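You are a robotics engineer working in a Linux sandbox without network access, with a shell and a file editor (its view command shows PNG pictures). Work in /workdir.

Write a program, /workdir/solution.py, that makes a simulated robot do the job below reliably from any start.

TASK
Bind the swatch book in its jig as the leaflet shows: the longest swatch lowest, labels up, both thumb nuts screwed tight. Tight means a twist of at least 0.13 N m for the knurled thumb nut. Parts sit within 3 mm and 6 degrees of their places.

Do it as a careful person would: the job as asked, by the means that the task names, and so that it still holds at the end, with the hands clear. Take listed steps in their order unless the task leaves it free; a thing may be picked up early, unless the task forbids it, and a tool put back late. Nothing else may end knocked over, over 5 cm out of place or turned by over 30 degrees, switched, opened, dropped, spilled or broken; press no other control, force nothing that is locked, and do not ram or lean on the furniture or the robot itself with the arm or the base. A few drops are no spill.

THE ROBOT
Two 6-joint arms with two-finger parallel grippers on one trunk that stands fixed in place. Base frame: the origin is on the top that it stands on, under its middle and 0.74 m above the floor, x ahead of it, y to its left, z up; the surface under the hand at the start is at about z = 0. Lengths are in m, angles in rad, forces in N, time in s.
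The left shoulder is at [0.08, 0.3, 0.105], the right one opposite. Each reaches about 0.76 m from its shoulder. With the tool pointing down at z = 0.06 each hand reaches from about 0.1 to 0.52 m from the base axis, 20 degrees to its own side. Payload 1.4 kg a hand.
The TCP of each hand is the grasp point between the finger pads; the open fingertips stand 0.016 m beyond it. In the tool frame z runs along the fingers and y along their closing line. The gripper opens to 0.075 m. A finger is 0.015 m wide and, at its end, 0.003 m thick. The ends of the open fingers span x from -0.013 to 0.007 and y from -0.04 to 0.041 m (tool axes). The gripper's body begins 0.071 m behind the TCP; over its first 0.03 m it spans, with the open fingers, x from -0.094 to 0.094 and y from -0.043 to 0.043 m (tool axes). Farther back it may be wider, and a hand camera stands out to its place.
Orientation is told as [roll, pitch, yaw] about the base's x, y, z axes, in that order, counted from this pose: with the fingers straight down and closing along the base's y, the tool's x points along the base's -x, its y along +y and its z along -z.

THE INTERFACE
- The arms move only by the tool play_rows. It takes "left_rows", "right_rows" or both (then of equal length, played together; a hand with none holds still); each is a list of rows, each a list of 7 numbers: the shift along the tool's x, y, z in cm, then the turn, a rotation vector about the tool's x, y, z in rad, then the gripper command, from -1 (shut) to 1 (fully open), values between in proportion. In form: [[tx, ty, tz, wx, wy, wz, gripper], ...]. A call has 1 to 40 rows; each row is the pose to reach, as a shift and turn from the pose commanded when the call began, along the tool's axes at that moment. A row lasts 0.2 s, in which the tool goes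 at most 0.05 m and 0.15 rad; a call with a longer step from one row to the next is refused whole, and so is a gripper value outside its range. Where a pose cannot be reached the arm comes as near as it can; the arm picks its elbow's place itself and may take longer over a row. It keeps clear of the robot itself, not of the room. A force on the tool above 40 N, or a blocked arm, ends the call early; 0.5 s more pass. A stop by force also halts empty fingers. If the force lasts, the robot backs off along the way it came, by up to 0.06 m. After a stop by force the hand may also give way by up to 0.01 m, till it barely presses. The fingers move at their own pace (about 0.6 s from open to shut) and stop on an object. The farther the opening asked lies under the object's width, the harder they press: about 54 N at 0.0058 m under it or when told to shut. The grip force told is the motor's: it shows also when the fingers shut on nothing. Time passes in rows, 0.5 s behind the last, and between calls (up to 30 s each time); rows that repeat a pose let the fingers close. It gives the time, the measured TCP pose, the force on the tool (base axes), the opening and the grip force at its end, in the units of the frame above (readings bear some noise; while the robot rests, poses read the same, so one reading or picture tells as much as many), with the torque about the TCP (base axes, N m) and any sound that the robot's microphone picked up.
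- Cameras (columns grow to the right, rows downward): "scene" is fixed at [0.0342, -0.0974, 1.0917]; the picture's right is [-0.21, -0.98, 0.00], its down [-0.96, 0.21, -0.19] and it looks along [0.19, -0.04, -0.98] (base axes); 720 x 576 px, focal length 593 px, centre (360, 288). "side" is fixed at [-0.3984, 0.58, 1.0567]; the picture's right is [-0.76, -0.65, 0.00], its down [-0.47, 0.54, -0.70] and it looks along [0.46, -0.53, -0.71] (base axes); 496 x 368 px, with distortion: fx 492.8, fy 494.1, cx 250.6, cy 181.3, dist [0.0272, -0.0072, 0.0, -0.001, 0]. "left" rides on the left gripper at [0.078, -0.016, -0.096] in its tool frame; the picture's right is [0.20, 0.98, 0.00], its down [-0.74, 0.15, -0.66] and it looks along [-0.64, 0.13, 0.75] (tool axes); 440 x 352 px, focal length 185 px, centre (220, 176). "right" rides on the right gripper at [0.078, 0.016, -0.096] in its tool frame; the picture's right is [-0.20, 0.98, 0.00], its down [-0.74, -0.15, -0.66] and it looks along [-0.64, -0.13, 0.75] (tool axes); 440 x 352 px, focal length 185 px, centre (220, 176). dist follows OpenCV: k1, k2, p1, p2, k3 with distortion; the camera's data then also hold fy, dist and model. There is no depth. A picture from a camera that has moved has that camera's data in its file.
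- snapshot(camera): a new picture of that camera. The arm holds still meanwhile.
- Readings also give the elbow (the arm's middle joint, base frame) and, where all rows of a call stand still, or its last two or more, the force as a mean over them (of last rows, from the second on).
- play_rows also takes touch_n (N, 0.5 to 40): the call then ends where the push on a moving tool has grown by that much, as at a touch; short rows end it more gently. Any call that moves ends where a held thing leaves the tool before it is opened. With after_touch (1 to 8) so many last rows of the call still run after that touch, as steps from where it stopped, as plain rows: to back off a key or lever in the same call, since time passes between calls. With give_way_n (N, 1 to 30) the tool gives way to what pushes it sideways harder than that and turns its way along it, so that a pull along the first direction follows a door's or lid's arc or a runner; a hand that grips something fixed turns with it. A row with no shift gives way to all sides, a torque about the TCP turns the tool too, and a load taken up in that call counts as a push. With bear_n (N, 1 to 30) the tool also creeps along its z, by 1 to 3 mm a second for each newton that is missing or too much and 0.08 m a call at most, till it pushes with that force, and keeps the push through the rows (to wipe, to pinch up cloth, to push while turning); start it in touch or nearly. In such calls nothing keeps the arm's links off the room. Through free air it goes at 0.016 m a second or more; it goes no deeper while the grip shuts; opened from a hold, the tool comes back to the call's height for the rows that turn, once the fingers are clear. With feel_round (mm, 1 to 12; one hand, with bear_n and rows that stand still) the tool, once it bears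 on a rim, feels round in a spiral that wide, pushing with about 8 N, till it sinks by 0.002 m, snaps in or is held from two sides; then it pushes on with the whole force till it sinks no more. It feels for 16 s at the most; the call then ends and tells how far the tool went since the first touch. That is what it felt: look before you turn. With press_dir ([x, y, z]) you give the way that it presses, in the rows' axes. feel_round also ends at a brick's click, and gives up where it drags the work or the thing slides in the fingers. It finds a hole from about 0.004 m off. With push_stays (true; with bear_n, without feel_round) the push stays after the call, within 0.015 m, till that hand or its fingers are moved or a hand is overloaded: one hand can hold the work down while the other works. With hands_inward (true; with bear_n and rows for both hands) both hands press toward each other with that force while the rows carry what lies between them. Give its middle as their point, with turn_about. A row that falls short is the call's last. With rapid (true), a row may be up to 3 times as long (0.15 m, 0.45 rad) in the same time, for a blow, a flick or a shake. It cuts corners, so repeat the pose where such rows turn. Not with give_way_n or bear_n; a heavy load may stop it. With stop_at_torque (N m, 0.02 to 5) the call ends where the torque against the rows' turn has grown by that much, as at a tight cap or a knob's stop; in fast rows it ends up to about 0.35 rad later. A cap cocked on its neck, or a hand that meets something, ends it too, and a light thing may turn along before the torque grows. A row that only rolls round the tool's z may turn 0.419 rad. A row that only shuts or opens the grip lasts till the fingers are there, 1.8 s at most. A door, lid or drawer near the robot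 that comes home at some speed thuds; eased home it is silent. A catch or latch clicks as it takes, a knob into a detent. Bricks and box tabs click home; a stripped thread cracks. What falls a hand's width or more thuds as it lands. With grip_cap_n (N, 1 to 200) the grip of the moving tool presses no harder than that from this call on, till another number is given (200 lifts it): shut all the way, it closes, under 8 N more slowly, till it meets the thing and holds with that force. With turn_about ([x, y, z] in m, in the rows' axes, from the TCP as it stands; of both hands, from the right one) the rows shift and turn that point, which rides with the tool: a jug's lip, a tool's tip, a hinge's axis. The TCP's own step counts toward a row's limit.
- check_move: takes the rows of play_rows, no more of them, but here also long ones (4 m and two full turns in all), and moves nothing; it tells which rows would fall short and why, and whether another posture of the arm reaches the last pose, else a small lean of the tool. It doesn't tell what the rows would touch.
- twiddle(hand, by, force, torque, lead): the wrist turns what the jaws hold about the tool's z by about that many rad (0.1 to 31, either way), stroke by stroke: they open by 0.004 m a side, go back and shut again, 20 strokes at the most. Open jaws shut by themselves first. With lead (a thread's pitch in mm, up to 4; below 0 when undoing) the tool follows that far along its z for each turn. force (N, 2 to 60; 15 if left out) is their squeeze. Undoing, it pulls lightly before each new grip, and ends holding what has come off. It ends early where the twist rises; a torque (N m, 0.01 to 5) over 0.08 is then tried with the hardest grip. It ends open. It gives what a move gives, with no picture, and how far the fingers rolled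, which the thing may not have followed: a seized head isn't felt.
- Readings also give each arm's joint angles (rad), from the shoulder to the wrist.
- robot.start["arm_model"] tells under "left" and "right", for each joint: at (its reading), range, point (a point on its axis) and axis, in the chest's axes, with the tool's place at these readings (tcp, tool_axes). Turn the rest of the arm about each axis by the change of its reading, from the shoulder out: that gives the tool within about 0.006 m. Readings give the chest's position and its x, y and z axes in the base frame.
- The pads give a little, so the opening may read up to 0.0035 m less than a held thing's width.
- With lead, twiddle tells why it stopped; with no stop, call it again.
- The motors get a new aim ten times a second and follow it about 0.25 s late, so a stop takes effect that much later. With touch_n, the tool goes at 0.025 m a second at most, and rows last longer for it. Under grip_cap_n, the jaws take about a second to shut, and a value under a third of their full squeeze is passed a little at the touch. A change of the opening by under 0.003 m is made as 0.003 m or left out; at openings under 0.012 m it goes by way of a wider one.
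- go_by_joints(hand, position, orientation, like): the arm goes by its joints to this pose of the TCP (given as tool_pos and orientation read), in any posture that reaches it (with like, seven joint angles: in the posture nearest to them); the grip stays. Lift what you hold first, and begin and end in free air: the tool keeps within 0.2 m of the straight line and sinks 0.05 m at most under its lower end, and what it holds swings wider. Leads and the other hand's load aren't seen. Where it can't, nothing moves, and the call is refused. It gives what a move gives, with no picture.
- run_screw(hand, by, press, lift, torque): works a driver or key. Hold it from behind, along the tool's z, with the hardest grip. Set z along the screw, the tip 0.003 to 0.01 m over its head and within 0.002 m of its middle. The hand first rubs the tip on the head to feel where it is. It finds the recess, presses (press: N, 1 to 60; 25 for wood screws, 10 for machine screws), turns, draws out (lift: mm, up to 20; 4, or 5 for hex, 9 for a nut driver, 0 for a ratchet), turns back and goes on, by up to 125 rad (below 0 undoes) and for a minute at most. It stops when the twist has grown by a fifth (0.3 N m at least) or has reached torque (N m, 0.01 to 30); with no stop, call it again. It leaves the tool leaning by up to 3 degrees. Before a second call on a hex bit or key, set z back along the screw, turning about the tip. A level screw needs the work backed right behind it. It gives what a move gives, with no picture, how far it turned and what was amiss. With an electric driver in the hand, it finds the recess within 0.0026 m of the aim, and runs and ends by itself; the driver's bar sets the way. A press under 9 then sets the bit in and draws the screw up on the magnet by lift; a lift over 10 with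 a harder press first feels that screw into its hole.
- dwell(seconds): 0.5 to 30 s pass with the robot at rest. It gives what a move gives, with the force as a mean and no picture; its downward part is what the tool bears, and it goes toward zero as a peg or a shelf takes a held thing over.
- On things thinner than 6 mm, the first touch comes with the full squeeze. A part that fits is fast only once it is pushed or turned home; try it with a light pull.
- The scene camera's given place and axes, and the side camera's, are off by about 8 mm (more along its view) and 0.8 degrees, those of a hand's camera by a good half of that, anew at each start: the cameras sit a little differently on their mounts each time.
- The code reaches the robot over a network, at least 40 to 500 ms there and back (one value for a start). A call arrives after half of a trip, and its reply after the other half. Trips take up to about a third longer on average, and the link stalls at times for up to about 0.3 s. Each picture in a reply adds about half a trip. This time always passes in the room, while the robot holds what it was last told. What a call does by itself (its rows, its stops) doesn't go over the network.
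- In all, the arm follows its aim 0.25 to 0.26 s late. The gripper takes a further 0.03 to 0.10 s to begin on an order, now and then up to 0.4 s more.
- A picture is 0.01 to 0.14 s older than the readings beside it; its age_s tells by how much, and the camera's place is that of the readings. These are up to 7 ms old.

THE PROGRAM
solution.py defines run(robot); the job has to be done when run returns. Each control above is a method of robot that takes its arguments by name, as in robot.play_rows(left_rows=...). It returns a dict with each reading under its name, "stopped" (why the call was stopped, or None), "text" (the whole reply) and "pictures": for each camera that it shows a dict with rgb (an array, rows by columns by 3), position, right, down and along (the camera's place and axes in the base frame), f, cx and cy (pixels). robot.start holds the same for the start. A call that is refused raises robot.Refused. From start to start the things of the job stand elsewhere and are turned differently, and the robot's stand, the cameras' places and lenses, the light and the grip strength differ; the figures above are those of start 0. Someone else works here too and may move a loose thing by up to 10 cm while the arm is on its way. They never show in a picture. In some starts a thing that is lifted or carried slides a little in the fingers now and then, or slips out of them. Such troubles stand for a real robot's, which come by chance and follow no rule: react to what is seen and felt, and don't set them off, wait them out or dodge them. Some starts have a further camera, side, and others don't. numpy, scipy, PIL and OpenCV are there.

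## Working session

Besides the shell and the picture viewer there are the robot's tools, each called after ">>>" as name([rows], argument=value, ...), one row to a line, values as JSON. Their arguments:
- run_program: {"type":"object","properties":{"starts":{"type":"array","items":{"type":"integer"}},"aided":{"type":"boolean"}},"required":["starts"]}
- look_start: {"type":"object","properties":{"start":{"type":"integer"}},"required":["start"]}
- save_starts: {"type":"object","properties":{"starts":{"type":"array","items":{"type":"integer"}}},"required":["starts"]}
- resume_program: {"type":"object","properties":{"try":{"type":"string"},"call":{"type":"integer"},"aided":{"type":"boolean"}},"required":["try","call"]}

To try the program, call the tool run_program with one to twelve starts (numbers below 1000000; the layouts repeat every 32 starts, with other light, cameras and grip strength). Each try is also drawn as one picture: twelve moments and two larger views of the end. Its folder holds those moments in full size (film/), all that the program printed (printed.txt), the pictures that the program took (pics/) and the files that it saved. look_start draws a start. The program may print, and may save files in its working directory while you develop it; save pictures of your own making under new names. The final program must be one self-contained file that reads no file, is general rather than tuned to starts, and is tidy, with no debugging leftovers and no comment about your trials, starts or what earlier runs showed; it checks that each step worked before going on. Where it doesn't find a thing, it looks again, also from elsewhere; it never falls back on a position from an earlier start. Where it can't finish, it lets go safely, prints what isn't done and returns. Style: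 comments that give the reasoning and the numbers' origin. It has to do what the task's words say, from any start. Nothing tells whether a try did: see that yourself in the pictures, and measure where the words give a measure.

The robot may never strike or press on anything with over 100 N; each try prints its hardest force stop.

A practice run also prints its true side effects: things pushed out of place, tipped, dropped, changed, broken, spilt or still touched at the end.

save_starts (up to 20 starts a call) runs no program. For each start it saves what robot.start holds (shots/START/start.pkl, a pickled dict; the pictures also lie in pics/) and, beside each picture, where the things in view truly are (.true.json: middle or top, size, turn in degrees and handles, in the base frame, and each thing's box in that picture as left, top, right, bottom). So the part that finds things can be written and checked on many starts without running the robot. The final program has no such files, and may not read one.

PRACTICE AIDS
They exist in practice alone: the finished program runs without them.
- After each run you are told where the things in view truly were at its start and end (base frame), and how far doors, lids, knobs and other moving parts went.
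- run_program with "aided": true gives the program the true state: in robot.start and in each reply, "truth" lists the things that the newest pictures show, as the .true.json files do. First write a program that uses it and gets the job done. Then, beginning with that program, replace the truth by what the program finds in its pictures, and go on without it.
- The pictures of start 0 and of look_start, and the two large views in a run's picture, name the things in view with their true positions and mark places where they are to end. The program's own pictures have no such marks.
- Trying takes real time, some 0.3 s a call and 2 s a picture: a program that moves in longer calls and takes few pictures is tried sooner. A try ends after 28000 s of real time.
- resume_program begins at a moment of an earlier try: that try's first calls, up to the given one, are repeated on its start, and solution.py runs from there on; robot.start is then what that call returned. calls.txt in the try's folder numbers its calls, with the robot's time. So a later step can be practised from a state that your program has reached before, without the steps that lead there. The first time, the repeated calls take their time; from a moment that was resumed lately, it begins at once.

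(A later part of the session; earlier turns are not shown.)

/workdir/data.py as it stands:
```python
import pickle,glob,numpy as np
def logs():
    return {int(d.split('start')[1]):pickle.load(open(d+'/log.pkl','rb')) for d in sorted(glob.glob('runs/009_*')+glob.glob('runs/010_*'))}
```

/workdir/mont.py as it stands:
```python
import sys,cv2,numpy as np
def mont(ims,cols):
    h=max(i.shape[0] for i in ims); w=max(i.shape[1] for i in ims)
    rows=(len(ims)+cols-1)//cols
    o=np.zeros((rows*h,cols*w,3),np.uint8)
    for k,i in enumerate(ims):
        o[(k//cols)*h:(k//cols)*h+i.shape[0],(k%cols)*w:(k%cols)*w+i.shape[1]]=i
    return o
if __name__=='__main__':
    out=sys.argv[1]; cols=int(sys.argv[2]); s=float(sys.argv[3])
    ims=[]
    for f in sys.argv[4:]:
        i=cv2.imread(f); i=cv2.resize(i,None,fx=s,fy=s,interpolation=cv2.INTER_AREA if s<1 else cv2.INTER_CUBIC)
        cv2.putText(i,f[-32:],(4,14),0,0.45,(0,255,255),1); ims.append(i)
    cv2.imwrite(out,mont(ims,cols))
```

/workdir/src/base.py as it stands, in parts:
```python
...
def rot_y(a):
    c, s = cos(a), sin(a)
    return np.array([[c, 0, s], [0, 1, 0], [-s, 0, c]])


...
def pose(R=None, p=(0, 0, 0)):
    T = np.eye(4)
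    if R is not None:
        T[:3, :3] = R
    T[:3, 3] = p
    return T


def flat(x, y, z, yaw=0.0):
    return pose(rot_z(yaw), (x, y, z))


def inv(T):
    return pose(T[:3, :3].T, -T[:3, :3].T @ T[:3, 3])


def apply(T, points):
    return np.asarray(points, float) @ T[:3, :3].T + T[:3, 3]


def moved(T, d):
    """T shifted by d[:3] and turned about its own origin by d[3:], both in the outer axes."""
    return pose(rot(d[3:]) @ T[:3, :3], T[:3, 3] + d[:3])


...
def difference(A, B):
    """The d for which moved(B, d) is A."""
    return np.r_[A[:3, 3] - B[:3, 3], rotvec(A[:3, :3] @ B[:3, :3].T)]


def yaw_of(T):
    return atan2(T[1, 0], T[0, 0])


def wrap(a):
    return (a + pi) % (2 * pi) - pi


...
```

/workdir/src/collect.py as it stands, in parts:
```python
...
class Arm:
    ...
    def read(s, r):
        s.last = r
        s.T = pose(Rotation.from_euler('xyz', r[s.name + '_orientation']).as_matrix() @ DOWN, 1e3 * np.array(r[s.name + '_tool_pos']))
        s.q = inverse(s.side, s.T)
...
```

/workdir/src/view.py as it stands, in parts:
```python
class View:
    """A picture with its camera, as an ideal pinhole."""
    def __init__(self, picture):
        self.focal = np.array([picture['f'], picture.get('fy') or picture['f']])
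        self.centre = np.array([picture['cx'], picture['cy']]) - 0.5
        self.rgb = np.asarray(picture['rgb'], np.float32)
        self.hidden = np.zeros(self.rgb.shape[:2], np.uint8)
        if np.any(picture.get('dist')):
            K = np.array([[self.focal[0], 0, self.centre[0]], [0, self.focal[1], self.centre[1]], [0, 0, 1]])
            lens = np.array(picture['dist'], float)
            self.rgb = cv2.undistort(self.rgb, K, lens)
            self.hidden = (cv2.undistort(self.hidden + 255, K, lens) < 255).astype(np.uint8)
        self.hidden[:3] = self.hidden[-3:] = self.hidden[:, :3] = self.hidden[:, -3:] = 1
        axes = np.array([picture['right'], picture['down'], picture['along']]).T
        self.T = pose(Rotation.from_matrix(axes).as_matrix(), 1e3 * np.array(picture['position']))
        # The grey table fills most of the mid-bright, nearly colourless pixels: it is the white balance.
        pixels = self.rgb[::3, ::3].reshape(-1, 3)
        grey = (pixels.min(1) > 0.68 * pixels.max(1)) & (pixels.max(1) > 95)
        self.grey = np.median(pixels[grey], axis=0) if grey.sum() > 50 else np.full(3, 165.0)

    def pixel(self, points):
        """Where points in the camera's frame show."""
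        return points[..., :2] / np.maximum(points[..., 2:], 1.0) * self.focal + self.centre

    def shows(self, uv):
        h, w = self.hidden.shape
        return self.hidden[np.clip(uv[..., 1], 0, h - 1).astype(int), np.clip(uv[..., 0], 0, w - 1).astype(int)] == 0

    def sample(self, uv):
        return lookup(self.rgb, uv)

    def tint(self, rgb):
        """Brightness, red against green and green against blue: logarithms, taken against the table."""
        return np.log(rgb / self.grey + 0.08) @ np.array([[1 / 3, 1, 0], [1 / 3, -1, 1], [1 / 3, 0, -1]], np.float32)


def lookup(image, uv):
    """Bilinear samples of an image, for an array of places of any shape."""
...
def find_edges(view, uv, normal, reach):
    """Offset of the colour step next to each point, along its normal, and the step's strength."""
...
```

View /workdir/v/a.png

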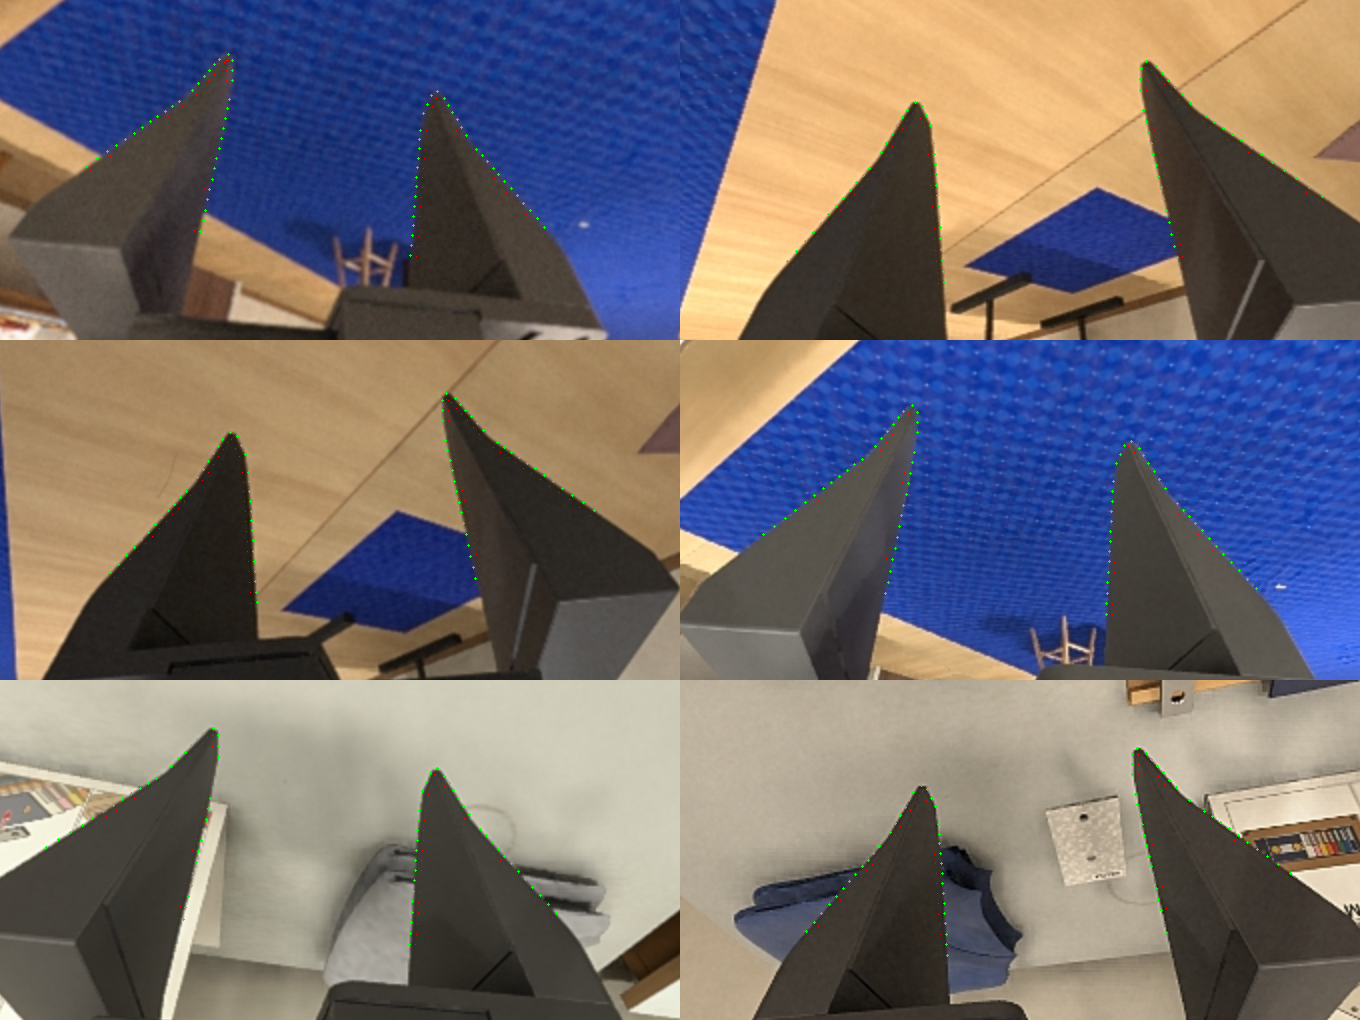

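```bash
cd /workdir; cat > /tmp/a.py <<'EOF'
import sys; sys.path.insert(0,'/workdir')
from data import *
exec(open('src/base.py').read()+open('src/view.py').read())
from mont import mont
np.set_printoptions(precision=2,suppress=True,linewidth=200)
L=logs(); S={}; G=[]; crops={}
for s in L:
  for e in L[s]['log']:
    if e['tag']=='grip' or (s==46 and e['cam']=='left') or e['cam']=='side': continue
    v=View(e['pic']); C=inv(v.T); kind='scene' if e['cam']=='scene' else 'hand'; G.append(v.grey)
    for t in e['truth']:
        n=t['name'].split()[0]
        if n in('folded','ribbed','low') or 'leaflet' in t['name']: continue
        c=np.array(t['centre'])*1e3; y=radians(t['yaw']+90); c[2]=t['foot_top_z'][1]*1e3 if n!='back' else 3
        g=np.mgrid[-1:1:9j,-1:1:9j].reshape(2,-1).T*[t['size'][1]*250,8]
        P=apply(flat(*c,y),np.c_[g,0*g[:,0]]); Pc=apply(C,P); u=v.pixel(Pc)
        if n in('knurled','binding','white','header') and v.shows(u).all() and Pc[:,2].min()>30 and Pc[:,2].max()<(2000 if kind=='scene' else 200) and (kind=='scene' or u[:,1].max()<150):
            g=np.mgrid[50:-50:100j,50:-50:100j].transpose(1,2,0); im=v.sample(v.pixel(apply(C,apply(flat(*c,y),np.dstack([g,0*g[...,0]])))))
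            crops.setdefault((kind,n),[]).append(np.clip(im/v.grey*165,0,255)[...,::-1].astype(np.uint8))
        if n in('knurled','binding') or not v.shows(u).all() or Pc[:,2].min()<30: continue
        if kind=='hand' and (u[:,1].max()>130 or Pc[:,2].max()>220): continue
        S.setdefault((kind,n),[]).append(np.median(v.tint(v.sample(u)),0))
for k in sorted(S): a=np.array(S[k]); print(k,len(a),np.median(a,0),np.percentile(a,8,0),np.percentile(a,92,0))
print(np.percentile(G,[0,5,50,95,100],0))
ims=[]
for k in sorted(crops): c=crops[k][:18]; ims+=c+[np.zeros((100,100,3),np.uint8)]*(18-len(c))
cv2.imwrite('v/a.png',mont(ims,18))
EOF
python3 /tmp/a.py
```

```text
('hand', 'black') 1 [-0.85  0.02 -0.05] [-0.85  0.02 -0.05] [-0.85  0.02 -0.05]
('hand', 'blue') 3 [-0.28 -0.22 -0.43] [-0.33 -0.22 -0.47] [-0.23 -0.16 -0.39]
('hand', 'header') 20 [-0.66 -0.04 -0.25] [-0.76 -0.04 -0.27] [-0.03  0.   -0.03]
('hand', 'orange') 14 [-0.34  0.48  0.52] [-0.38  0.46  0.52] [-0.29  0.51  0.53]
('hand', 'pink') 2 [-0.06  0.35 -0.15] [-0.19  0.34 -0.16] [ 0.06  0.36 -0.14]
('hand', 'red') 2 [-0.62  0.92 -0.09] [-0.66  0.89 -0.09] [-0.58  0.95 -0.08]
('hand', 'white') 8 [0.19 0.01 0.  ] [ 0.06  0.   -0.01] [0.26 0.01 0.02]
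('hand', 'yellow') 28 [-0.24  0.14  0.94] [-0.37  0.12  0.89] [-0.18  0.14  1.01]
('scene', 'back') 16 [-0.66 -0.03 -0.25] [-0.71 -0.04 -0.26] [-0.61 -0.02 -0.14]
('scene', 'black') 16 [-0.89  0.02 -0.04] [-0.92  0.01 -0.06] [-0.84  0.04 -0.02]
('scene', 'blue') 16 [-0.48 -0.28 -0.57] [-0.51 -0.3  -0.58] [-0.44 -0.26 -0.54]
('scene', 'green') 16 [-0.59 -0.56  0.35] [-0.63 -0.58  0.32] [-0.45 -0.27  0.37]
('scene', 'header') 16 [-0.66 -0.02 -0.2 ] [-0.71 -0.04 -0.26] [-0.07  0.   -0.03]
('scene', 'orange') 16 [-0.35  0.55  0.63] [-0.41  0.51  0.55] [-0.3   0.58  0.67]
('scene', 'pink') 16 [ 0.06  0.35 -0.16] [ 0.02  0.32 -0.17] [ 0.1   0.38 -0.14]
('scene', 'red') 16 [-0.58  0.96 -0.1 ] [-0.6   0.92 -0.11] [-0.52  0.98 -0.08]
('scene', 'white') 16 [0.2  0.01 0.  ] [ 0.15 -0.   -0.01] [0.27 0.02 0.01]
('scene', 'yellow') 16 [-0.25  0.14  1.  ] [-0.3   0.13  0.89] [-0.21  0.15  1.05]
[[141.   137.   123.  ]
 [149.   144.85 129.  ]
 [192.   184.   166.  ]
 [226.   213.3  192.15]
 [253.   244.   227.  ]]
```

View /workdir/v/a.png

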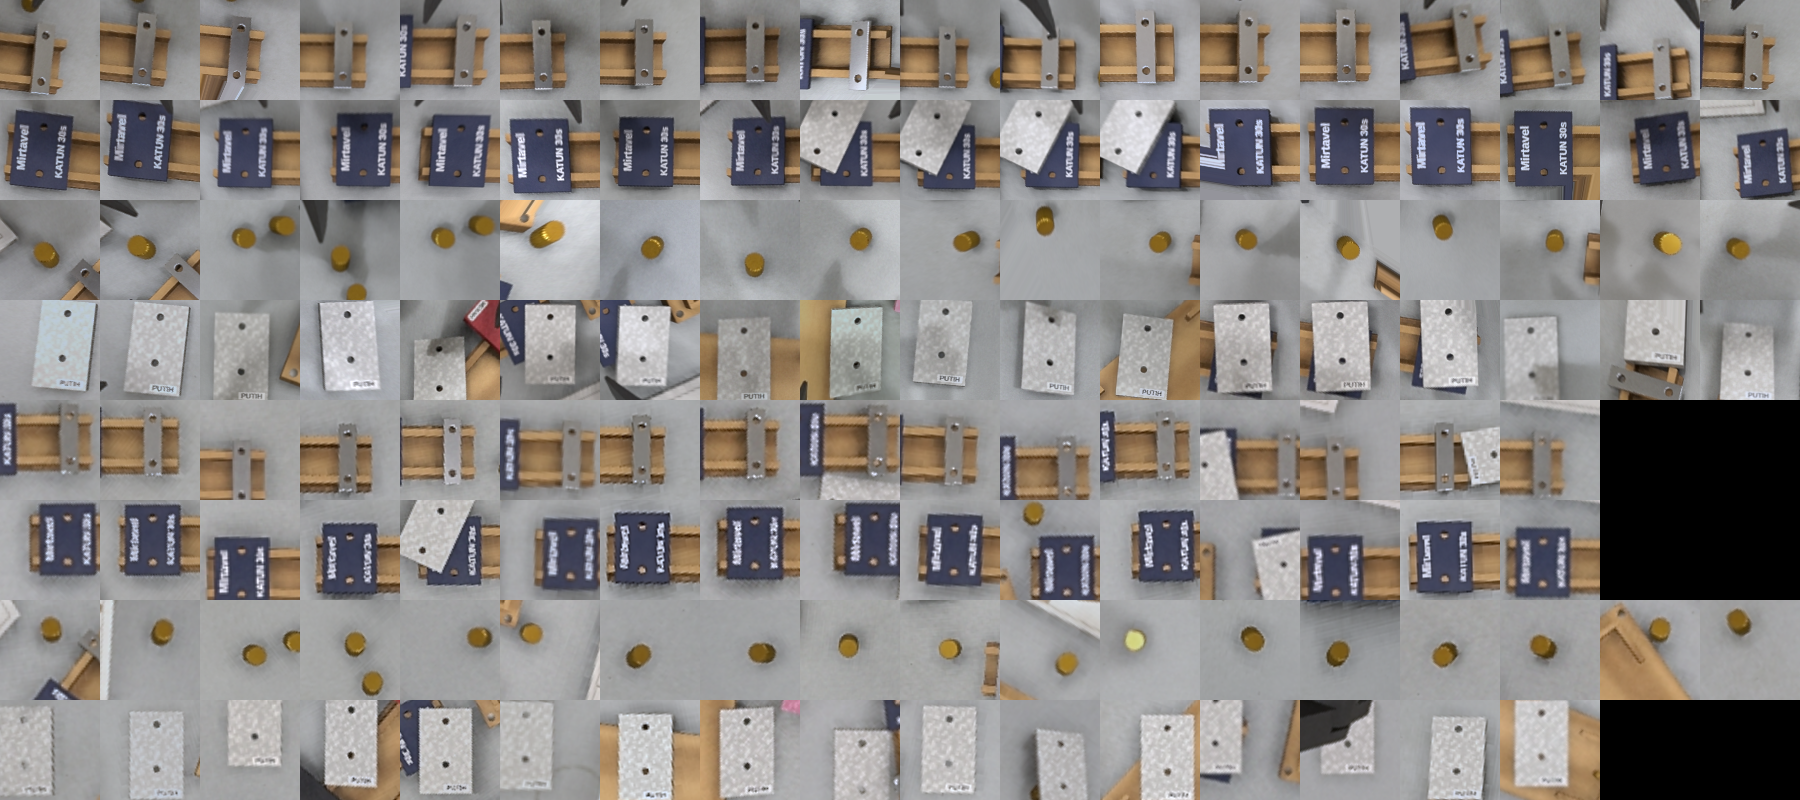

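```bash
cd /workdir; cat > src/parts.py <<'EOF'


# ---------------------------------------------------------------------------------------------- parts
# A part's frame has its origin on its underside midway between the two holes, and x towards the binding end.
HOLES = np.array([[-22.5, 0.0], [22.5, 0.0]])
POST_TOP = 50.0
JIG_TOP = 10.0
BOOK_IN_JIG = flat(41.7, 0, JIG_TOP)
WHITE, BRASS, NAVY = (0.2, 0.01, 0.0), (-0.5, 0.3, 0.9), (-0.66, -0.03, -0.24)


def box_rim(x0, x1, half, step):
    """Points round a rectangle, each with its outward normal: x, y, nx, ny."""
    corners = np.array([[x0, -half], [x1, -half], [x1, half], [x0, half], [x0, -half]], float)
    return np.vstack([line_rim(a, b, step) for a, b in zip(corners, corners[1:])])


def line_rim(a, b, step):
    length = np.linalg.norm(b - a)
    way = (b - a) / length
    at = np.linspace(2.5, length - 2.5, max(int(length / step), 3))
    return np.c_[a + at[:, None] * way, np.tile([way[1], -way[0]], (len(at), 1))]


def circle_rim(x, y, radius, count):
    a = np.arange(count) * 2 * pi / count
    return np.c_[x + radius * np.cos(a), y + radius * np.sin(a), np.cos(a), np.sin(a)]


def at_height(xy, z):
    return np.c_[np.asarray(xy, float)[:, :2], np.broadcast_to(z, len(xy))]


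def grid(xs, ys):
    return np.array([(x, y) for x in xs for y in ys], float)


class Part:
    """A flat part with two holes. Subclasses change the outline and the marks."""

    two_ended = True

    def __init__(self, name, x0, x1, width, thick, colour, brightness=0.28):
        self.name, self.x0, self.x1, self.half, self.thick = name, x0, x1, width / 2, thick
        self.colour, self.brightness = np.array(colour), brightness
        self.rim = box_rim(x0, x1, self.half, 4.0)
        self.rings = [circle_rim(x, y, 3.6, 12) for x, y in HOLES]
        self.face = grid(np.linspace(x0 + 20, x1 - 5, 8), np.array([-0.6, -0.3, 0.3, 0.6]) * self.half)
        self.spots = HOLES
        self.marks = []

    def corners(self, top=None):
        xy = grid((self.x0, self.x1), (-self.half, self.half))
        return np.vstack([at_height(xy, 0), at_height(xy, top or self.thick)])

    def likeness(self, view, colour=None):
        """Per pixel, 1 for the part's own colour. Shade and sheen thin a colour, so strong ones get more room."""
        mean = self.colour if colour is None else np.array(colour)
        spread = np.r_[self.brightness, 0.05 + 0.17 * np.abs(mean[1:]).max(), 0.06 + 0.2 * abs(mean[2])]
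        if colour is not None:
            spread[0] = 0.45
        return view.likeness(mean, spread)

    def outline(self, eye):
        """Edge points, their directions and, where a side wall shows, the wall's upper edge."""
        facing = ((eye[:2] - self.rim[:, :2]) * self.rim[:, 2:]).sum(1) > 0
        rim = np.vstack([self.rim] + self.rings)
        upper = at_height(rim, self.thick)
        points = upper.copy()
        points[:len(facing)][facing, 2] = 0
        return points, np.c_[-rim[:, 3], rim[:, 2], np.zeros(len(rim))], upper


class Swatch(Part):
    def __init__(self, name, length, colour, brightness=0.28):
        super().__init__(name + ' swatch', 35.5 - length, 35.5, 54, 4, colour, brightness)
        self.marks = [(at_height(grid((self.x0 + 4, self.x0 + 10), (-20, -12, -4)), 4), WHITE)]


class Header(Part):
    two_ended = False

    def __init__(self):
        super().__init__('header card', -35.5, 35.5, 56, 3, NAVY)
        self.face = np.vstack([grid(np.linspace(-12, 12, 5), (-6, 0, 6)), grid((-31, 31), np.linspace(-22, 22, 5))])


class Strip(Part):
    two_ended = False

    def __init__(self):
        super().__init__('binding strip', -34, 34, 18, 4, (-0.1, 0.02, 0.0), 0.5)
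        self.face = grid(np.linspace(-15, 15, 6), (-4, 0, 4))


class Board(Part):
    def __init__(self):
        super().__init__('back board', 59.3 - 202, 59.3, 60, 3.6, NAVY)
        self.rings = [circle_rim(49.2, 0, 4.0, 12)]
        self.spots = np.array([[49.2, 0.0]])
        self.marks = [(at_height(HOLES, 46), BRASS)]


class Posts(Part):
    """The brass tips of the board's posts, which stay in sight when the swatches hide the board."""

    def __init__(self):
        super().__init__('back board', -25, 25, 5, POST_TOP, BRASS)
        self.foot = 41.0

    def outline(self, eye):
        points, ways = [], []
        for x, y in HOLES:
            away = atan2(y - eye[1], x - eye[0])
            for a in (away + pi / 2, away - pi / 2):
                for z in np.linspace(self.foot + 1, 48.5, 6):
                    points.append((x + 2.5 * cos(a), y + 2.5 * sin(a), z))
                    ways.append((0, 0, 1))
            for a in away + np.linspace(-0.9, 0.9, 5):
                points.append((x + 2.1 * cos(a), y + 2.1 * sin(a), POST_TOP))
                ways.append((-sin(a), cos(a), 0))
        return np.array(points), np.array(ways, float), np.array(points)


class Nut(Part):
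    two_ended = False

    def __init__(self, name):
        super().__init__(name, -9.85, 9.85, 19.7, 13, BRASS, 0.45)
        self.rim, self.rings, self.spots = circle_rim(0, 0, 9.85, 28), [], np.zeros((0, 2))
        self.face = np.vstack([circle_rim(0, 0, 5.5, 8)[:, :2], [[0, 0]]])

    def outline(self, eye):
        points, ways, _ = super().outline(eye)
        return points, ways, points


class Jig(Part):
    """Its frame has its origin under its middle, and x towards the pin."""

    two_ended = False

    def __init__(self):
        super().__init__('jig', -120.65, 120.65, 103.3, JIG_TOP, (-0.2, 0.33, 0.45))
        self.spots = grid((-111.1, 111.1), (-45.2, 45.2))
        self.rings = [circle_rim(x, y, 4.2, 12) for x, y in self.spots]
        self.face = grid(np.linspace(-100, 100, 12), (-44, 44))


class Leaflet(Part):
    """Its frame has its origin on the middle of its lower edge, and x up the sheet."""

    two_ended = False
    LEAN = atan2(265, 190)

    def __init__(self):
        super().__init__('leaflet', 0, 326, 420, 0.5, (0.25, 0.01, 0.02))
        self.rim = self.rim[self.rim[:, 0] < 130]
        self.rings, self.spots = [], np.zeros((0, 2))
        self.face = self.rim[:, :2] - 4 * self.rim[:, 2:]


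class Fingers:
    """The outline of the two fingers in the tool's frame."""

    # x, distance outwards from the pad, z: from the far foot of the pad over the tip to the back of the finger.
    LINE = np.array([[-44.6, 1.6, -29.8], [-6.1, -0.4, 13.6], [6.6, 0.1, 15.8],
                     [6.6, 3.0, 14.4], [6.9, 7.5, -12.2], [7.0, 21.4, -45.8]])
    HULL = np.vstack([LINE, [[-70, 0, -58], [8, -0.5, -60], [8, 25, -54], [8, 23, -75]]])

    def __init__(self, opening):
        self.opening = opening

    def both(self, points):
        return [points * [1, side, 1] + [0, side * self.opening / 2, 0] for side in (1, -1)]

    def outline(self, eye=None):
        points, ways = [], []
        for line, side in zip(self.both(self.LINE), (1, -1)):
            for a, b, count in zip(line, line[1:], (14, 3, 1, 6, 12)):
                points.append(a + np.linspace(0, 1, count + 2)[1:-1, None] * (b - a))
                ways.append(np.tile(side * (b - a) / np.linalg.norm(b - a), (count, 1)))
        return np.vstack(points), np.vstack(ways), np.vstack(points)


SWATCHES = [Swatch('black', 172, (-0.87, 0.02, -0.04)), Swatch('blue', 160, (-0.42, -0.26, -0.52)),
            Swatch('green', 148, (-0.58, -0.53, 0.35)), Swatch('red', 136, (-0.58, 0.94, -0.1)),
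            Swatch('orange', 124, (-0.35, 0.53, 0.6)), Swatch('yellow', 112, (-0.25, 0.14, 0.97)),
            Swatch('pink', 100, (0.02, 0.35, -0.16)), Swatch('white', 88, WHITE, 0.2)]
BOARD, HEADER, STRIP, JIG, LEAFLET = Board(), Header(), Strip(), Jig(), Leaflet()
NUTS = [Nut('first thumb nut'), Nut('second thumb nut')]
STACK = SWATCHES + [HEADER, STRIP]


# ---------------------------------------------------------------------------------------------- finding
def score(view, part, poses, gap=3.0):
    """How well the part fits the picture at each pose (camera frame): 0 to 1."""
    def seen(points):
        uv = view.pixel(np.einsum('nij,kj->nki', poses[:, :3, :3], points, optimize=True) + poses[:, None, :3, 3])
        return uv, view.shows(uv)

    def contrast(a, b):
        d = ((lookup(view.tints, a) - lookup(view.tints, b)) ** 2).sum(-1)
        return d / (d + 0.1 ** 2)

    def mean(values, ok, doubt, unseen):
        return ((values * ok).sum(1) + doubt * unseen) / (ok.sum(1) + doubt)

    like = part.likeness(view)
    rim = part.rim[::max(len(part.rim) // 36, 1)]
    eye = inv(poses[0])[:3, 3] if isinstance(part, Nut) else None
    low = 0 if eye is None else part.thick * (((eye[:2] - rim[:, :2]) * rim[:, 2:]).sum(1) > 0)
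    inner, ok_inner = seen(at_height(rim[:, :2] - gap * rim[:, 2:], part.thick))
    outer, ok_outer = seen(at_height(rim[:, :2] + gap * rim[:, 2:], part.thick - low))
    inside = lookup(like, inner)
    edge = inside * contrast(inner, outer)
    if abs(part.colour[1:]).max() > 0.1 or part.colour[0] < -0.5:
        edge *= 1 - 0.7 * lookup(like, outer)
    face, ok_face = seen(at_height(part.face, part.thick))
    total = 0.55 * mean(edge, ok_inner & ok_outer, 0.15 * len(rim), 0.2)
    total += 0.25 * mean(lookup(like, face), ok_face, 1, 0.2)
    weight = 0.8
    if len(part.spots):
        spot, ok_spot = seen(at_height(part.spots, part.thick))
        beside = [contrast(spot, seen(at_height(part.spots + way, part.thick))[0]) for way in ([-7, 0], [0, -6], [0, 6])]
        total += 0.15 * mean(np.min(beside, axis=0), ok_spot, 0.2, 0.4)
        weight += 0.15
    for points, colour in part.marks:
        mark, ok_mark = seen(points)
        total += 0.12 * mean(lookup(part.likeness(view, colour), mark), ok_mark, 0.2, 0.4)
        weight += 0.12
    return total / weight


def shaken(poses, steps):
    """Poses moved by steps along and about their own axes."""
    D = np.tile(np.eye(4), (len(steps), 1, 1))
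    D[:, :3, :3] = Rotation.from_rotvec(steps[:, 3:]).as_matrix()
    D[:, :3, 3] = steps[:, :3]
    return poses @ D


def climb(view, part, poses, spread, rounds=12, tries=40):
    """Improves each pose by ever smaller random steps; returns scores and poses, best first."""
    rng = np.random.default_rng(0)
    for k in range(rounds):
        steps = rng.normal(size=(len(poses), tries, 6)) * spread * 0.8 ** k * rng.uniform(0.2, 1, (len(poses), tries, 1))
        steps[:, 0] = 0
        trial = shaken(np.repeat(poses, tries, 0), steps.reshape(-1, 6))
        scores = score(view, part, trial, 4.0 if k < rounds // 3 else 2.5).reshape(len(poses), tries)
        poses = trial[scores.argmax(1) + tries * np.arange(len(poses))]
    order = np.argsort(-scores.max(1))
    return scores.max(1)[order], poses[order]


def search(view, camera, part, z, around=None, radius=None, yaws=None, loose=False):
    """Looks for a part lying at about height z; returns (score, pose in the base frame) of the best places."""
    step = 4.0 if part.half < 12 else 7.0
    if around is None:
        middles = grid(np.arange(-40, 760, step), np.arange(-800, 800, step))
    else:
        middles = grid(np.arange(-radius, radius + 1, step), np.arange(-radius, radius + 1, step))
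        middles = middles[np.hypot(*middles.T) <= radius] + around[:2]
    to_camera = inv(camera)
    # A place is worth a try if the colour there is right, or if it is out of sight and the rest may show.
    ring = middles[:, None] + circle_rim(0, 0, 0.5 * part.half, 6)[:, :2]
    uv = view.pixel(apply(to_camera, np.dstack([ring, np.full(ring.shape[:2], z + part.thick)])))
    ok = view.shows(uv)
    keep = (np.where(ok, lookup(part.likeness(view), uv), 0.5 * (around is not None)).mean(1) > 0.3)
    middles = middles[keep]
    if yaws is None:
        yaws = [0.0] if isinstance(part, Nut) else np.arange(0, pi, min(0.26, 16 / (part.x1 - part.x0)))
        ends = (0, pi) if part.two_ended else (0,)
    else:
        ends = (0,)
    if not len(middles):
        return []
    from_middle = flat(-(part.x0 + part.x1) / 2, 0, 0)
    scores, turns = np.zeros(len(middles)), np.zeros(len(middles))
    for yaw in yaws:
        for first in range(0, len(middles), 4000):
            some = slice(first, first + 4000)
            poses = np.tile(flat(0, 0, z, yaw), (len(middles[some]), 1, 1))
            poses[:, :2, 3] = middles[some]
            trial = score(view, part, to_camera @ poses @ from_middle, step * 0.7)
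            turns[some] = np.where(trial > scores[some], yaw, turns[some])
            scores[some] = np.maximum(trial, scores[some])
    starts = []
    while len(starts) < 14 * len(ends) and scores.max() > 0.1:
        k = scores.argmax()
        starts += [to_camera @ flat(*middles[k], z, turns[k] + end) @ from_middle for end in ends]
        scores[np.hypot(*(middles - middles[k]).T) < 1.6 * step] = 0
    if not starts:
        return []
    tilt = 0.1 if loose else 0.0
    scores, poses = climb(view, part, np.array(starts), np.array([5, 5, 60 * tilt, tilt, tilt, 0.1 * (len(part.spots) > 0)]))
    return [(s, camera @ T) for s, T in zip(scores, poses)]


def fit_edges(view, shape, T, prior, covariance, reaches=(4, 3, 2, 1.5)):
    """Moves the pose T (camera frame) till the shape's outline lies on the picture's edges.

    Returns the pose, the information and the gradient that the edges give there, and the share of edge
    points that agree; None if too little of it is in sight."""
    stiffness = np.linalg.inv(covariance)
    for reach in reaches:
        points, ways, upper = shape.outline(inv(T)[:3, 3])
        X = apply(T, points)
        uv = view.pixel(X)
        ok = view.shows(uv) & (X[:, 2] > 20)
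        if ok.sum() < 10:
            return None
        points, uv = points[ok], uv[ok]
        tangent = view.pixel(X[ok] + 0.1 * ways[ok] @ T[:3, :3].T) - uv
        normal = tangent[:, ::-1] * [-1, 1] / (np.linalg.norm(tangent, axis=1, keepdims=True) + 1e-9)
        offset, strength = find_edges(view, uv, normal, reach)
        # A side wall a pixel or two wide blurs into the edge, and a faint edge is noisy.
        wall = np.abs(((view.pixel(apply(T, upper[ok])) - uv) * normal).sum(1))
        sigma = np.sqrt(0.25 ** 2 + (0.5 * np.minimum(wall, 2)) ** 2 + (5 / (strength + 1e-3)) ** 2)
        found = uv + offset[:, None] * normal
        for _ in range(3):
            X = apply(T, points)
            miss = ((view.pixel(X) - found) * normal).sum(1)
            pull = normal * view.focal / X[:, 2:]
            pull = np.c_[pull, -(pull * X[:, :2]).sum(1) / X[:, 2]]
            J = np.c_[pull, np.cross(X - T[:3, 3], pull)]
            weight = 1 / sigma ** 2 / (1 + (miss / (sigma * reach / 1.5)) ** 2) ** 2
            H, g = J.T @ (J * weight[:, None]), -J.T @ (weight * miss)
            step = np.linalg.solve(H + stiffness, g + stiffness @ difference(prior, T))
            T, g = moved(T, step), g - H @ step
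    agree = (np.abs(miss) < 0.4 + 1.2 * np.minimum(sigma, 1)) & (strength > 8)
    view.trace.append((view.pixel(apply(T, points)), agree))
    return T, H, g, agree.mean()
EOF
python3 - <<'EOF'
s=open('/workdir/src/view.py').read()
s=s.replace("""    def tint(self, rgb):
        \"\"\"Brightness, red against green and green against blue: logarithms, taken against the table.\"\"\"
        return np.log(rgb / self.grey + 0.08) @ np.array([[1 / 3, 1, 0], [1 / 3, -1, 1], [1 / 3, 0, -1]], np.float32)
""","""    def likeness(self, mean, spread):
        key = (*mean, *spread)
        if key not in self.maps:
            distance = (((self.tints - mean) / spread) ** 2).sum(2)
            self.maps[key] = (1 / (1 + (distance / 4) ** 2)).astype(np.float32)
        return self.maps[key]

    def hide(self, T, points, grow=2):
        \"\"\"Marks what a convex thing at the pose T (camera frame) covers.\"\"\"
        X = apply(T, points)
        if X[:, 2].max() < 10:
            return
        # Corners behind the lens are drawn forward along the thing till they are in front of it.
        front, behind = X[X[:, 2] >= 10], X[X[:, 2] < 10]
        cuts = [a + (b - a) * (a[2] - 10) / (a[2] - b[2]) for a in front for b in behind]
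        hull = cv2.convexHull(np.round(self.pixel(np.array([*front, *cuts]))).astype(np.int32))
        cv2.fillConvexPoly(self.hidden, hull, 1)
        cv2.polylines(self.hidden, [hull], True, 1, 2 * grow + 1)
""")
s=s.replace("""else np.full(3, 165.0)
""","""else np.full(3, 165.0)
        # Tints: brightness, red against green and green against blue, as logarithms taken against the table.
        logs = np.log(cv2.GaussianBlur(self.rgb, (0, 0), 0.6) / self.grey + 0.08)
        self.tints = (logs @ np.array([[1 / 3, 1, 0], [1 / 3, -1, 1], [1 / 3, 0, -1]])).astype(np.float32)
        self.maps = {}
        self.trace = []
""")
open('/workdir/src/view.py','w').write(s)
EOF
cat > t_scene.py <<'EOF'
from data import *
import time,sys
exec(''.join(open(f'src/{n}.py').read() for n in ('base','view','parts')))
from mont import mont
np.set_printoptions(precision=2,suppress=True,linewidth=200)
L=logs(); ims=[]
for s in (list(map(int,sys.argv[1:])) or L):
    e=L[s]['log'][0]; v=View(e['pic']); t0=time.time(); out=[]; im=e['pic']['rgb'][...,::-1].copy()
    for part in [JIG]+SWATCHES[1:7]+[BOARD,SWATCHES[0],SWATCHES[7],HEADER,STRIP]+NUTS:
        z=0 if part in (JIG,BOARD,*NUTS) else 6 if part is SWATCHES[7] else 12
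        t1=time.time(); r=search(v,v.T,part,z)
        if not r: out.append(part.name[:5]+' none'); continue
        sc,T=r[0]; mid=lambda T:apply(T,[(part.x0+part.x1)/2,0,0])
        second=max([a for a,B in r if np.linalg.norm(mid(B)-mid(T))>25],default=0); flip=max([a for a,B in r if abs(wrap(yaw_of(B)-yaw_of(T)))>2],default=0)
        key={'first':'knurled','second':'knurled','binding':'binding s'}.get(part.name.split()[0],part.name.split()[0])
        tr=[t for t in L[s]['truth'] if t['name'].startswith(key)]
        d=min([(np.linalg.norm(np.array(t['centre'][:2])*1e3-mid(T)[:2]),abs(wrap((radians(t['yaw']+90)-yaw_of(T))*(1 if part.two_ended else 2)))*(part not in NUTS)) for t in tr],default=(0,0))
        out.append(f"{part.name[:3]} {sc*100:.0f}/{second*100:.0f}"+(f"/{flip*100:.0f}" if part.two_ended else '')+(' BAD' if d[0]>45 or d[1]>.25 else ''))
        if part is JIG: print(s,'jig',T[:2,3],round(yaw_of(T),2),end=' ')
        Tc=inv(v.T)@T; u=v.pixel(apply(Tc,at_height(part.rim,part.thick)))
        for p in u: cv2.circle(im,(int(p[0]+.5),int(p[1]+.5)),0,(0,255,0),-1)
        if part is JIG:
            l=[(a,B) for a,B in zip(*climb(v,LEAFLET,np.array([inv(v.T)@T@flat(0,0,0,0 if cos(yaw_of(T))>0 else pi)@flat(x,y,0,a)@pose(rot_y(-Leaflet.LEAN)) for x in (160,175,190,205,220) for y in (-40,-20,0,20,40) for a in (-.06,0,.06)]),np.array([6,6,6,0.03,0,.03]),tries=20))]
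            for p in v.pixel(apply(l[0][1],at_height(LEAFLET.rim,0))): cv2.circle(im,(int(p[0]+.5),int(p[1]+.5)),1,(0,0,255),-1)
            B=flat(0,0,0,0 if cos(yaw_of(T))>0 else pi)@inv(T)@v.T@l[0][1]; print('leaf',round(l[0][0],2),B[:3,3],round(yaw_of(B),2)); v.hide(l[0][1],LEAFLET.corners())
        elif sc>.5: v.hide(Tc,part.corners(),1)
    print('  ',' '.join(out),f'{time.time()-t0:.0f}s'); ims.append(im)
cv2.imwrite('v/a.png',mont(ims[:6],3))
EOF
python3 t_scene.py
```

```text
32 jig [ 311.44 -115.24] -3.13 leaf 0.79 [178.51  -9.95   3.66] -0.07
   jig 54/36 blu 77/59/64 gre 79/59/64 red 79/54/65 ora 75/54/61 yel 72/57/63 pin 76/64/64 bac 77/60/64 bla 72/53/58 whi 77/63/67 hea 80/43 bin 75/69 fir 81/80 sec 80/35 42s
33 jig [311.37 -54.42] -0.01 leaf 0.83 [197.46  46.5    9.93] 0.03
   jig 57/43 blu 77/58/64 gre 79/63/65 red 78/53/64 ora 75/54/62 yel 74/57/62 pin 77/65/65 bac 79/60/62 bla 77/56/62 whi 81/57/69 hea 82/45 bin 79/67 fir 84/84 sec 84/36 45s
34 jig [281.69 213.09] 3.12 leaf 0.88 [209.49  30.34   9.32] -0.02
   jig 58/43 blu 82/59/65 gre 82/64/69 red 78/56/67 ora 73/54/63 yel 74/59/65 pin 77/65/65 bac 82/60/65 bla 77/55/64 whi 83/62/71 hea 82/44 bin 80/70 fir 81/80 sec 81/31 47s
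35 jig [294.02 203.54] 0.0 leaf 0.87 [169.93  16.31   1.91] 0.04
   jig 56/35 blu 79/59/67 gre 81/64/68 red 78/54/65 ora 76/56/68 yel 75/59/66 pin 81/65/65 bac 79/60/64 bla 79/54/64 whi 89/61/78 hea 79/46 bin 82/69 fir 82/82 sec 82/40 31s
36 jig [304.82  -5.85] 3.13 leaf 0.84 [191.83  13.21  -8.3 ] -0.02
   jig 44/29 blu 79/58/67 gre 78/62/67 red 77/56/64 ora 75/57/67 yel 74/59/64 pin 80/65/65 bac 75/60/61 bla 75/58/63 whi 91/65/79 hea 80/43 bin 82/73 fir 84/81 sec 81/26 27s
37 jig [298.37 -19.25] 3.13 leaf 0.83 [201.69  28.14  20.37] 0.05
   jig 55/37 blu 76/58/63 gre 78/62/65 red 74/51/63 ora 73/54/61 yel 72/57/62 pin 77/65/65 bac 74/58/64 bla 72/52/58 whi 82/58/71 hea 78/41 bin 78/73 fir 80/35 sec 37/35 BAD 42s
42 jig [303.44 107.43] 3.13 leaf 0.66 [178.41  -5.16   6.36] -0.02
   jig 53/31 blu 79/59/65 gre 81/64/65 red 79/55/65 ora 77/52/63 yel 75/59/66 pin 79/65/65 bac 77/60/63 bla 79/56/64 whi 89/63/78 hea 81/50 bin 80/70 fir 85/84 sec 84/37 26s
43 jig [306.97  -4.34] -0.0 leaf 0.83 [164.05  45.81   8.41] 0.07
   jig 54/35 blu 79/61/66 gre 81/64/66 red 79/55/67 ora 74/56/62 yel 73/54/64 pin 77/66/66 bac 79/60/63 bla 72/55/60 whi 89/60/77 hea 81/46 bin 79/70 fir 84/83 sec 83/38 26s
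46 jig [ 374.19 -146.85] 0.78 leaf 0.81 [203.74  -1.05  11.56] 0.01
   jig 54/37 blu 77/59/63 gre 80/64/65 red 77/54/67 ora 71/50/62 yel 70/53/61 pin 74/55/59 bac 74/54/61 bla 69/55/57 whi 81/60/72 hea 78/46 bin 71/70 fir 83/81 sec 81/35 27s
47 jig [304.63 196.29] 3.13 leaf 0.69 [190.98  54.39   7.38] 0.13
   jig 58/36 blu 79/57/65 gre 82/64/66 red 78/53/65 ora 74/54/62 yel 73/58/64 pin 79/65/65 bac 80/60/65 bla 73/53/61 whi 82/59/70 hea 81/46 bin 77/70 fir 82/76 sec 76/35 42s
48 jig [ 276.14 -110.91] 3.13 leaf 0.85 [201.33  -5.33   3.3 ] -0.02
   jig 49/31 blu 72/56/63 gre 74/60/64 red 73/53/62 ora 70/53/62 yel 71/57/62 pin 76/64/64 bac 73/57/60 bla 72/55/57 whi 68/59/60 hea 75/44 bin 69/68 fir 77/31 sec 33/32 BAD 38s
50 jig [ 306.88 -218.52] 0.0 leaf 0.88 [207.87  -2.26   5.94] 0.01
   jig 49/29 blu 77/58/65 gre 78/62/65 red 75/54/64 ora 73/50/65 yel 74/58/64 pin 80/65/65 bac 78/52/63 bla 79/55/63 whi 89/60/76 hea 81/45 bin 79/68 fir 83/75 sec 75/36 36s
55 jig [291.   -41.36] -0.01 leaf 0.86 [190.15  -9.14  11.74] 0.09
   jig 53/45 blu 72/54/62 BAD gre 68/52/57 BAD red 71/52/61 ora 65/51/60 BAD yel 72/57/62 pin 76/64/64 BAD bac 68/55/55 BAD bla 76/53/60 whi 90/64/78 hea 44/40 BAD bin 77/69 fir 77/63 sec 63/32 25s
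58 jig [278.06   8.01] 0.0 leaf 0.88 [192.36 -10.03   6.83] -0.02
   jig 61/41 blu 78/57/65 gre 80/62/66 red 74/53/64 ora 69/48/61 yel 74/57/63 pin 77/65/65 bac 77/59/61 bla 75/52/60 whi 64/57/60 BAD hea 77/46 bin 78/69 fir 82/81 sec 81/37 26s
59 jig [291.99 205.6 ] 0.0 leaf 0.85 [173.62  20.39  12.94] 0.1
   jig 56/36 blu 80/59/66 gre 81/63/66 red 81/55/66 ora 77/53/63 yel 77/58/65 pin 79/65/65 bac 80/60/64 bla 81/58/65 whi 83/69/71 hea 83/45 bin 81/69 fir 84/83 sec 83/37 25s
62 jig [289.64   4.59] 3.13 leaf 0.66 [161.24  19.27   0.69] -0.0
   jig 46/30 blu 78/58/66 gre 79/62/68 red 70/51/62 ora 70/54/64 yel 73/57/63 pin 76/64/64 bac 75/57/62 bla 76/53/61 whi 89/68/77 hea 79/44 bin 72/71 fir 75/75 sec 75/30 34s
```

View /workdir/v/a.png

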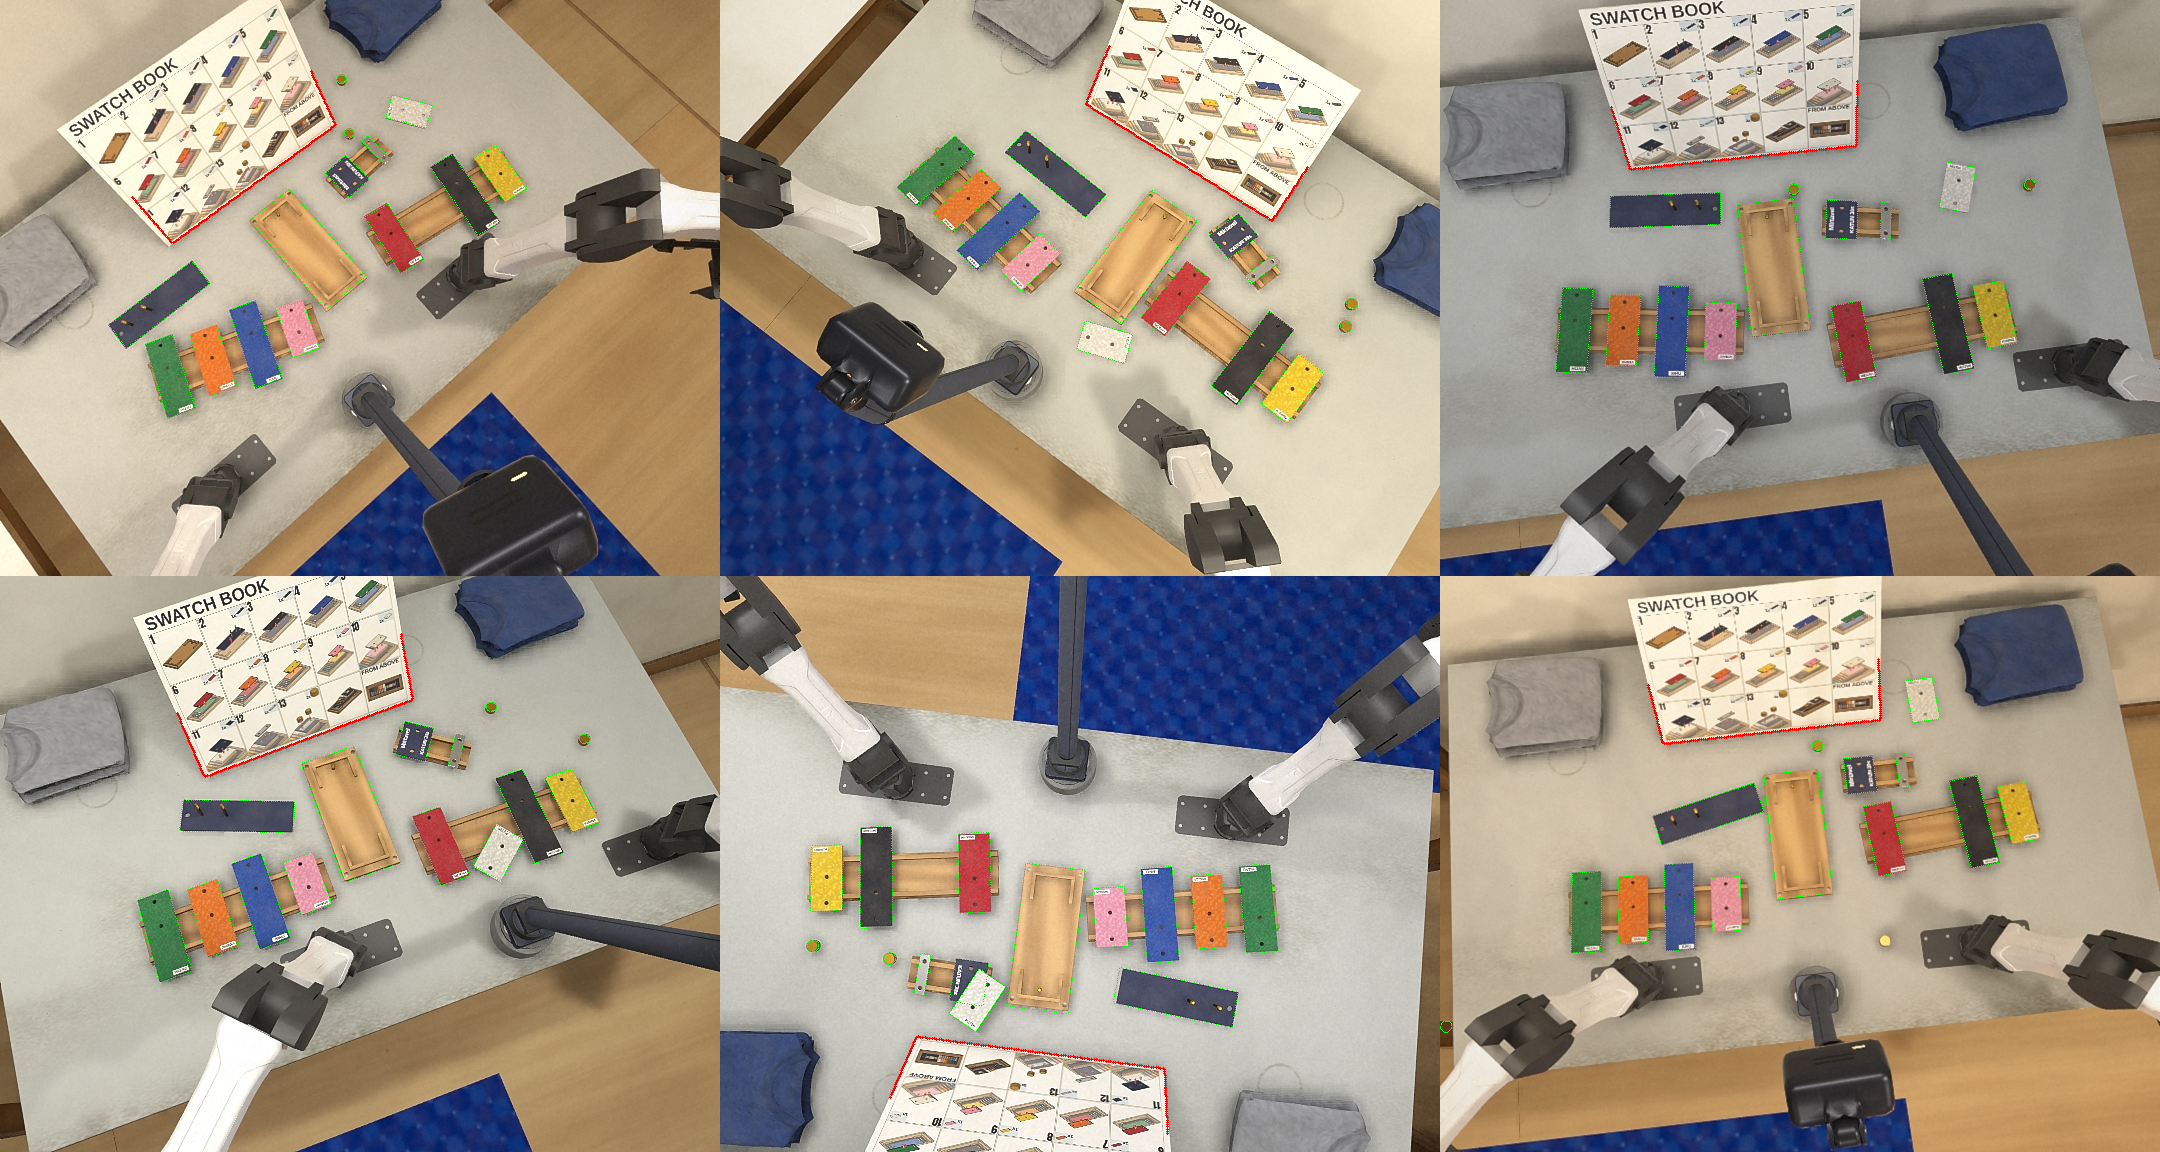

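```bash
cd /workdir; cat > /tmp/a.py <<'EOF'
import sys; sys.path.insert(0,'/workdir')
from data import *
exec(''.join(open(f'src/{n}.py').read() for n in ('base','view','parts')))
np.set_printoptions(precision=2,suppress=True,linewidth=200)
L=logs()
for s in (32,33,35,37,48,62):
    v=View(L[s]['log'][0]['pic']); T=inv(v.T)@search(v,v.T,JIG,0,around=np.array([300,0.]),radius=260)[0][1]
    print(s,np.median(lookup(v.tints,v.pixel(apply(T,at_height(JIG.face,10)))),0),np.median(lookup(v.tints,v.pixel(apply(T,at_height(JIG.rim[:,:2]-3*JIG.rim[:,2:],10)))),0),[lookup(v.tints,v.pixel(apply(B,[[0,0,13.]])))[0] for a,B in [(a,inv(v.T)@B) for a,B in search(v,v.T,NUTS[0],0)[:1]]])
v=View(L[37]['log'][0]['pic']); print(v.tints[362:368,443:447])
EOF
python3 /tmp/a.py
```

```text
32 [-0.08  0.2   0.31] [-0.06  0.19  0.28] [array([-0.64,  0.27,  1.01], dtype=float32)]
33 [-0.13  0.19  0.31] [-0.09  0.18  0.27] [array([-0.56,  0.24,  1.01], dtype=float32)]
35 [-0.06  0.2   0.31] [-0.07  0.18  0.26] [array([-0.74,  0.27,  0.96], dtype=float32)]
37 [-0.1   0.2   0.31] [-0.08  0.18  0.28] [array([-0.44,  0.24,  1.03], dtype=float32)]
48 [-0.08  0.2   0.28] [-0.09  0.17  0.22] [array([-0.53,  0.24,  0.98], dtype=float32)]
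62 [-0.04  0.19  0.28] [-0.07  0.16  0.22] [array([-0.64,  0.26,  0.97], dtype=float32)]
[[[ 0.17 -0.01  0.43]
  [ 0.16 -0.    0.45]
  [ 0.16 -0.    0.45]
  [ 0.16 -0.    0.45]]

 [[ 0.17 -0.01  0.44]
  [ 0.16 -0.01  0.45]
  [ 0.16 -0.    0.46]
  [ 0.16 -0.    0.46]]

 [[ 0.17 -0.01  0.43]
  [ 0.16 -0.    0.44]
  [ 0.15 -0.    0.45]
  [ 0.16 -0.    0.45]]

 [[ 0.18 -0.01  0.42]
  [ 0.16 -0.01  0.43]
  [ 0.15 -0.    0.44]
  [ 0.16 -0.01  0.45]]

 [[ 0.19 -0.01  0.41]
  [ 0.17 -0.01  0.43]
  [ 0.16 -0.01  0.44]
  [ 0.16 -0.01  0.44]]

 [[ 0.2  -0.01  0.38]
  [ 0.19 -0.01  0.41]
  [ 0.18 -0.01  0.42]
  [ 0.17 -0.    0.42]]]
```

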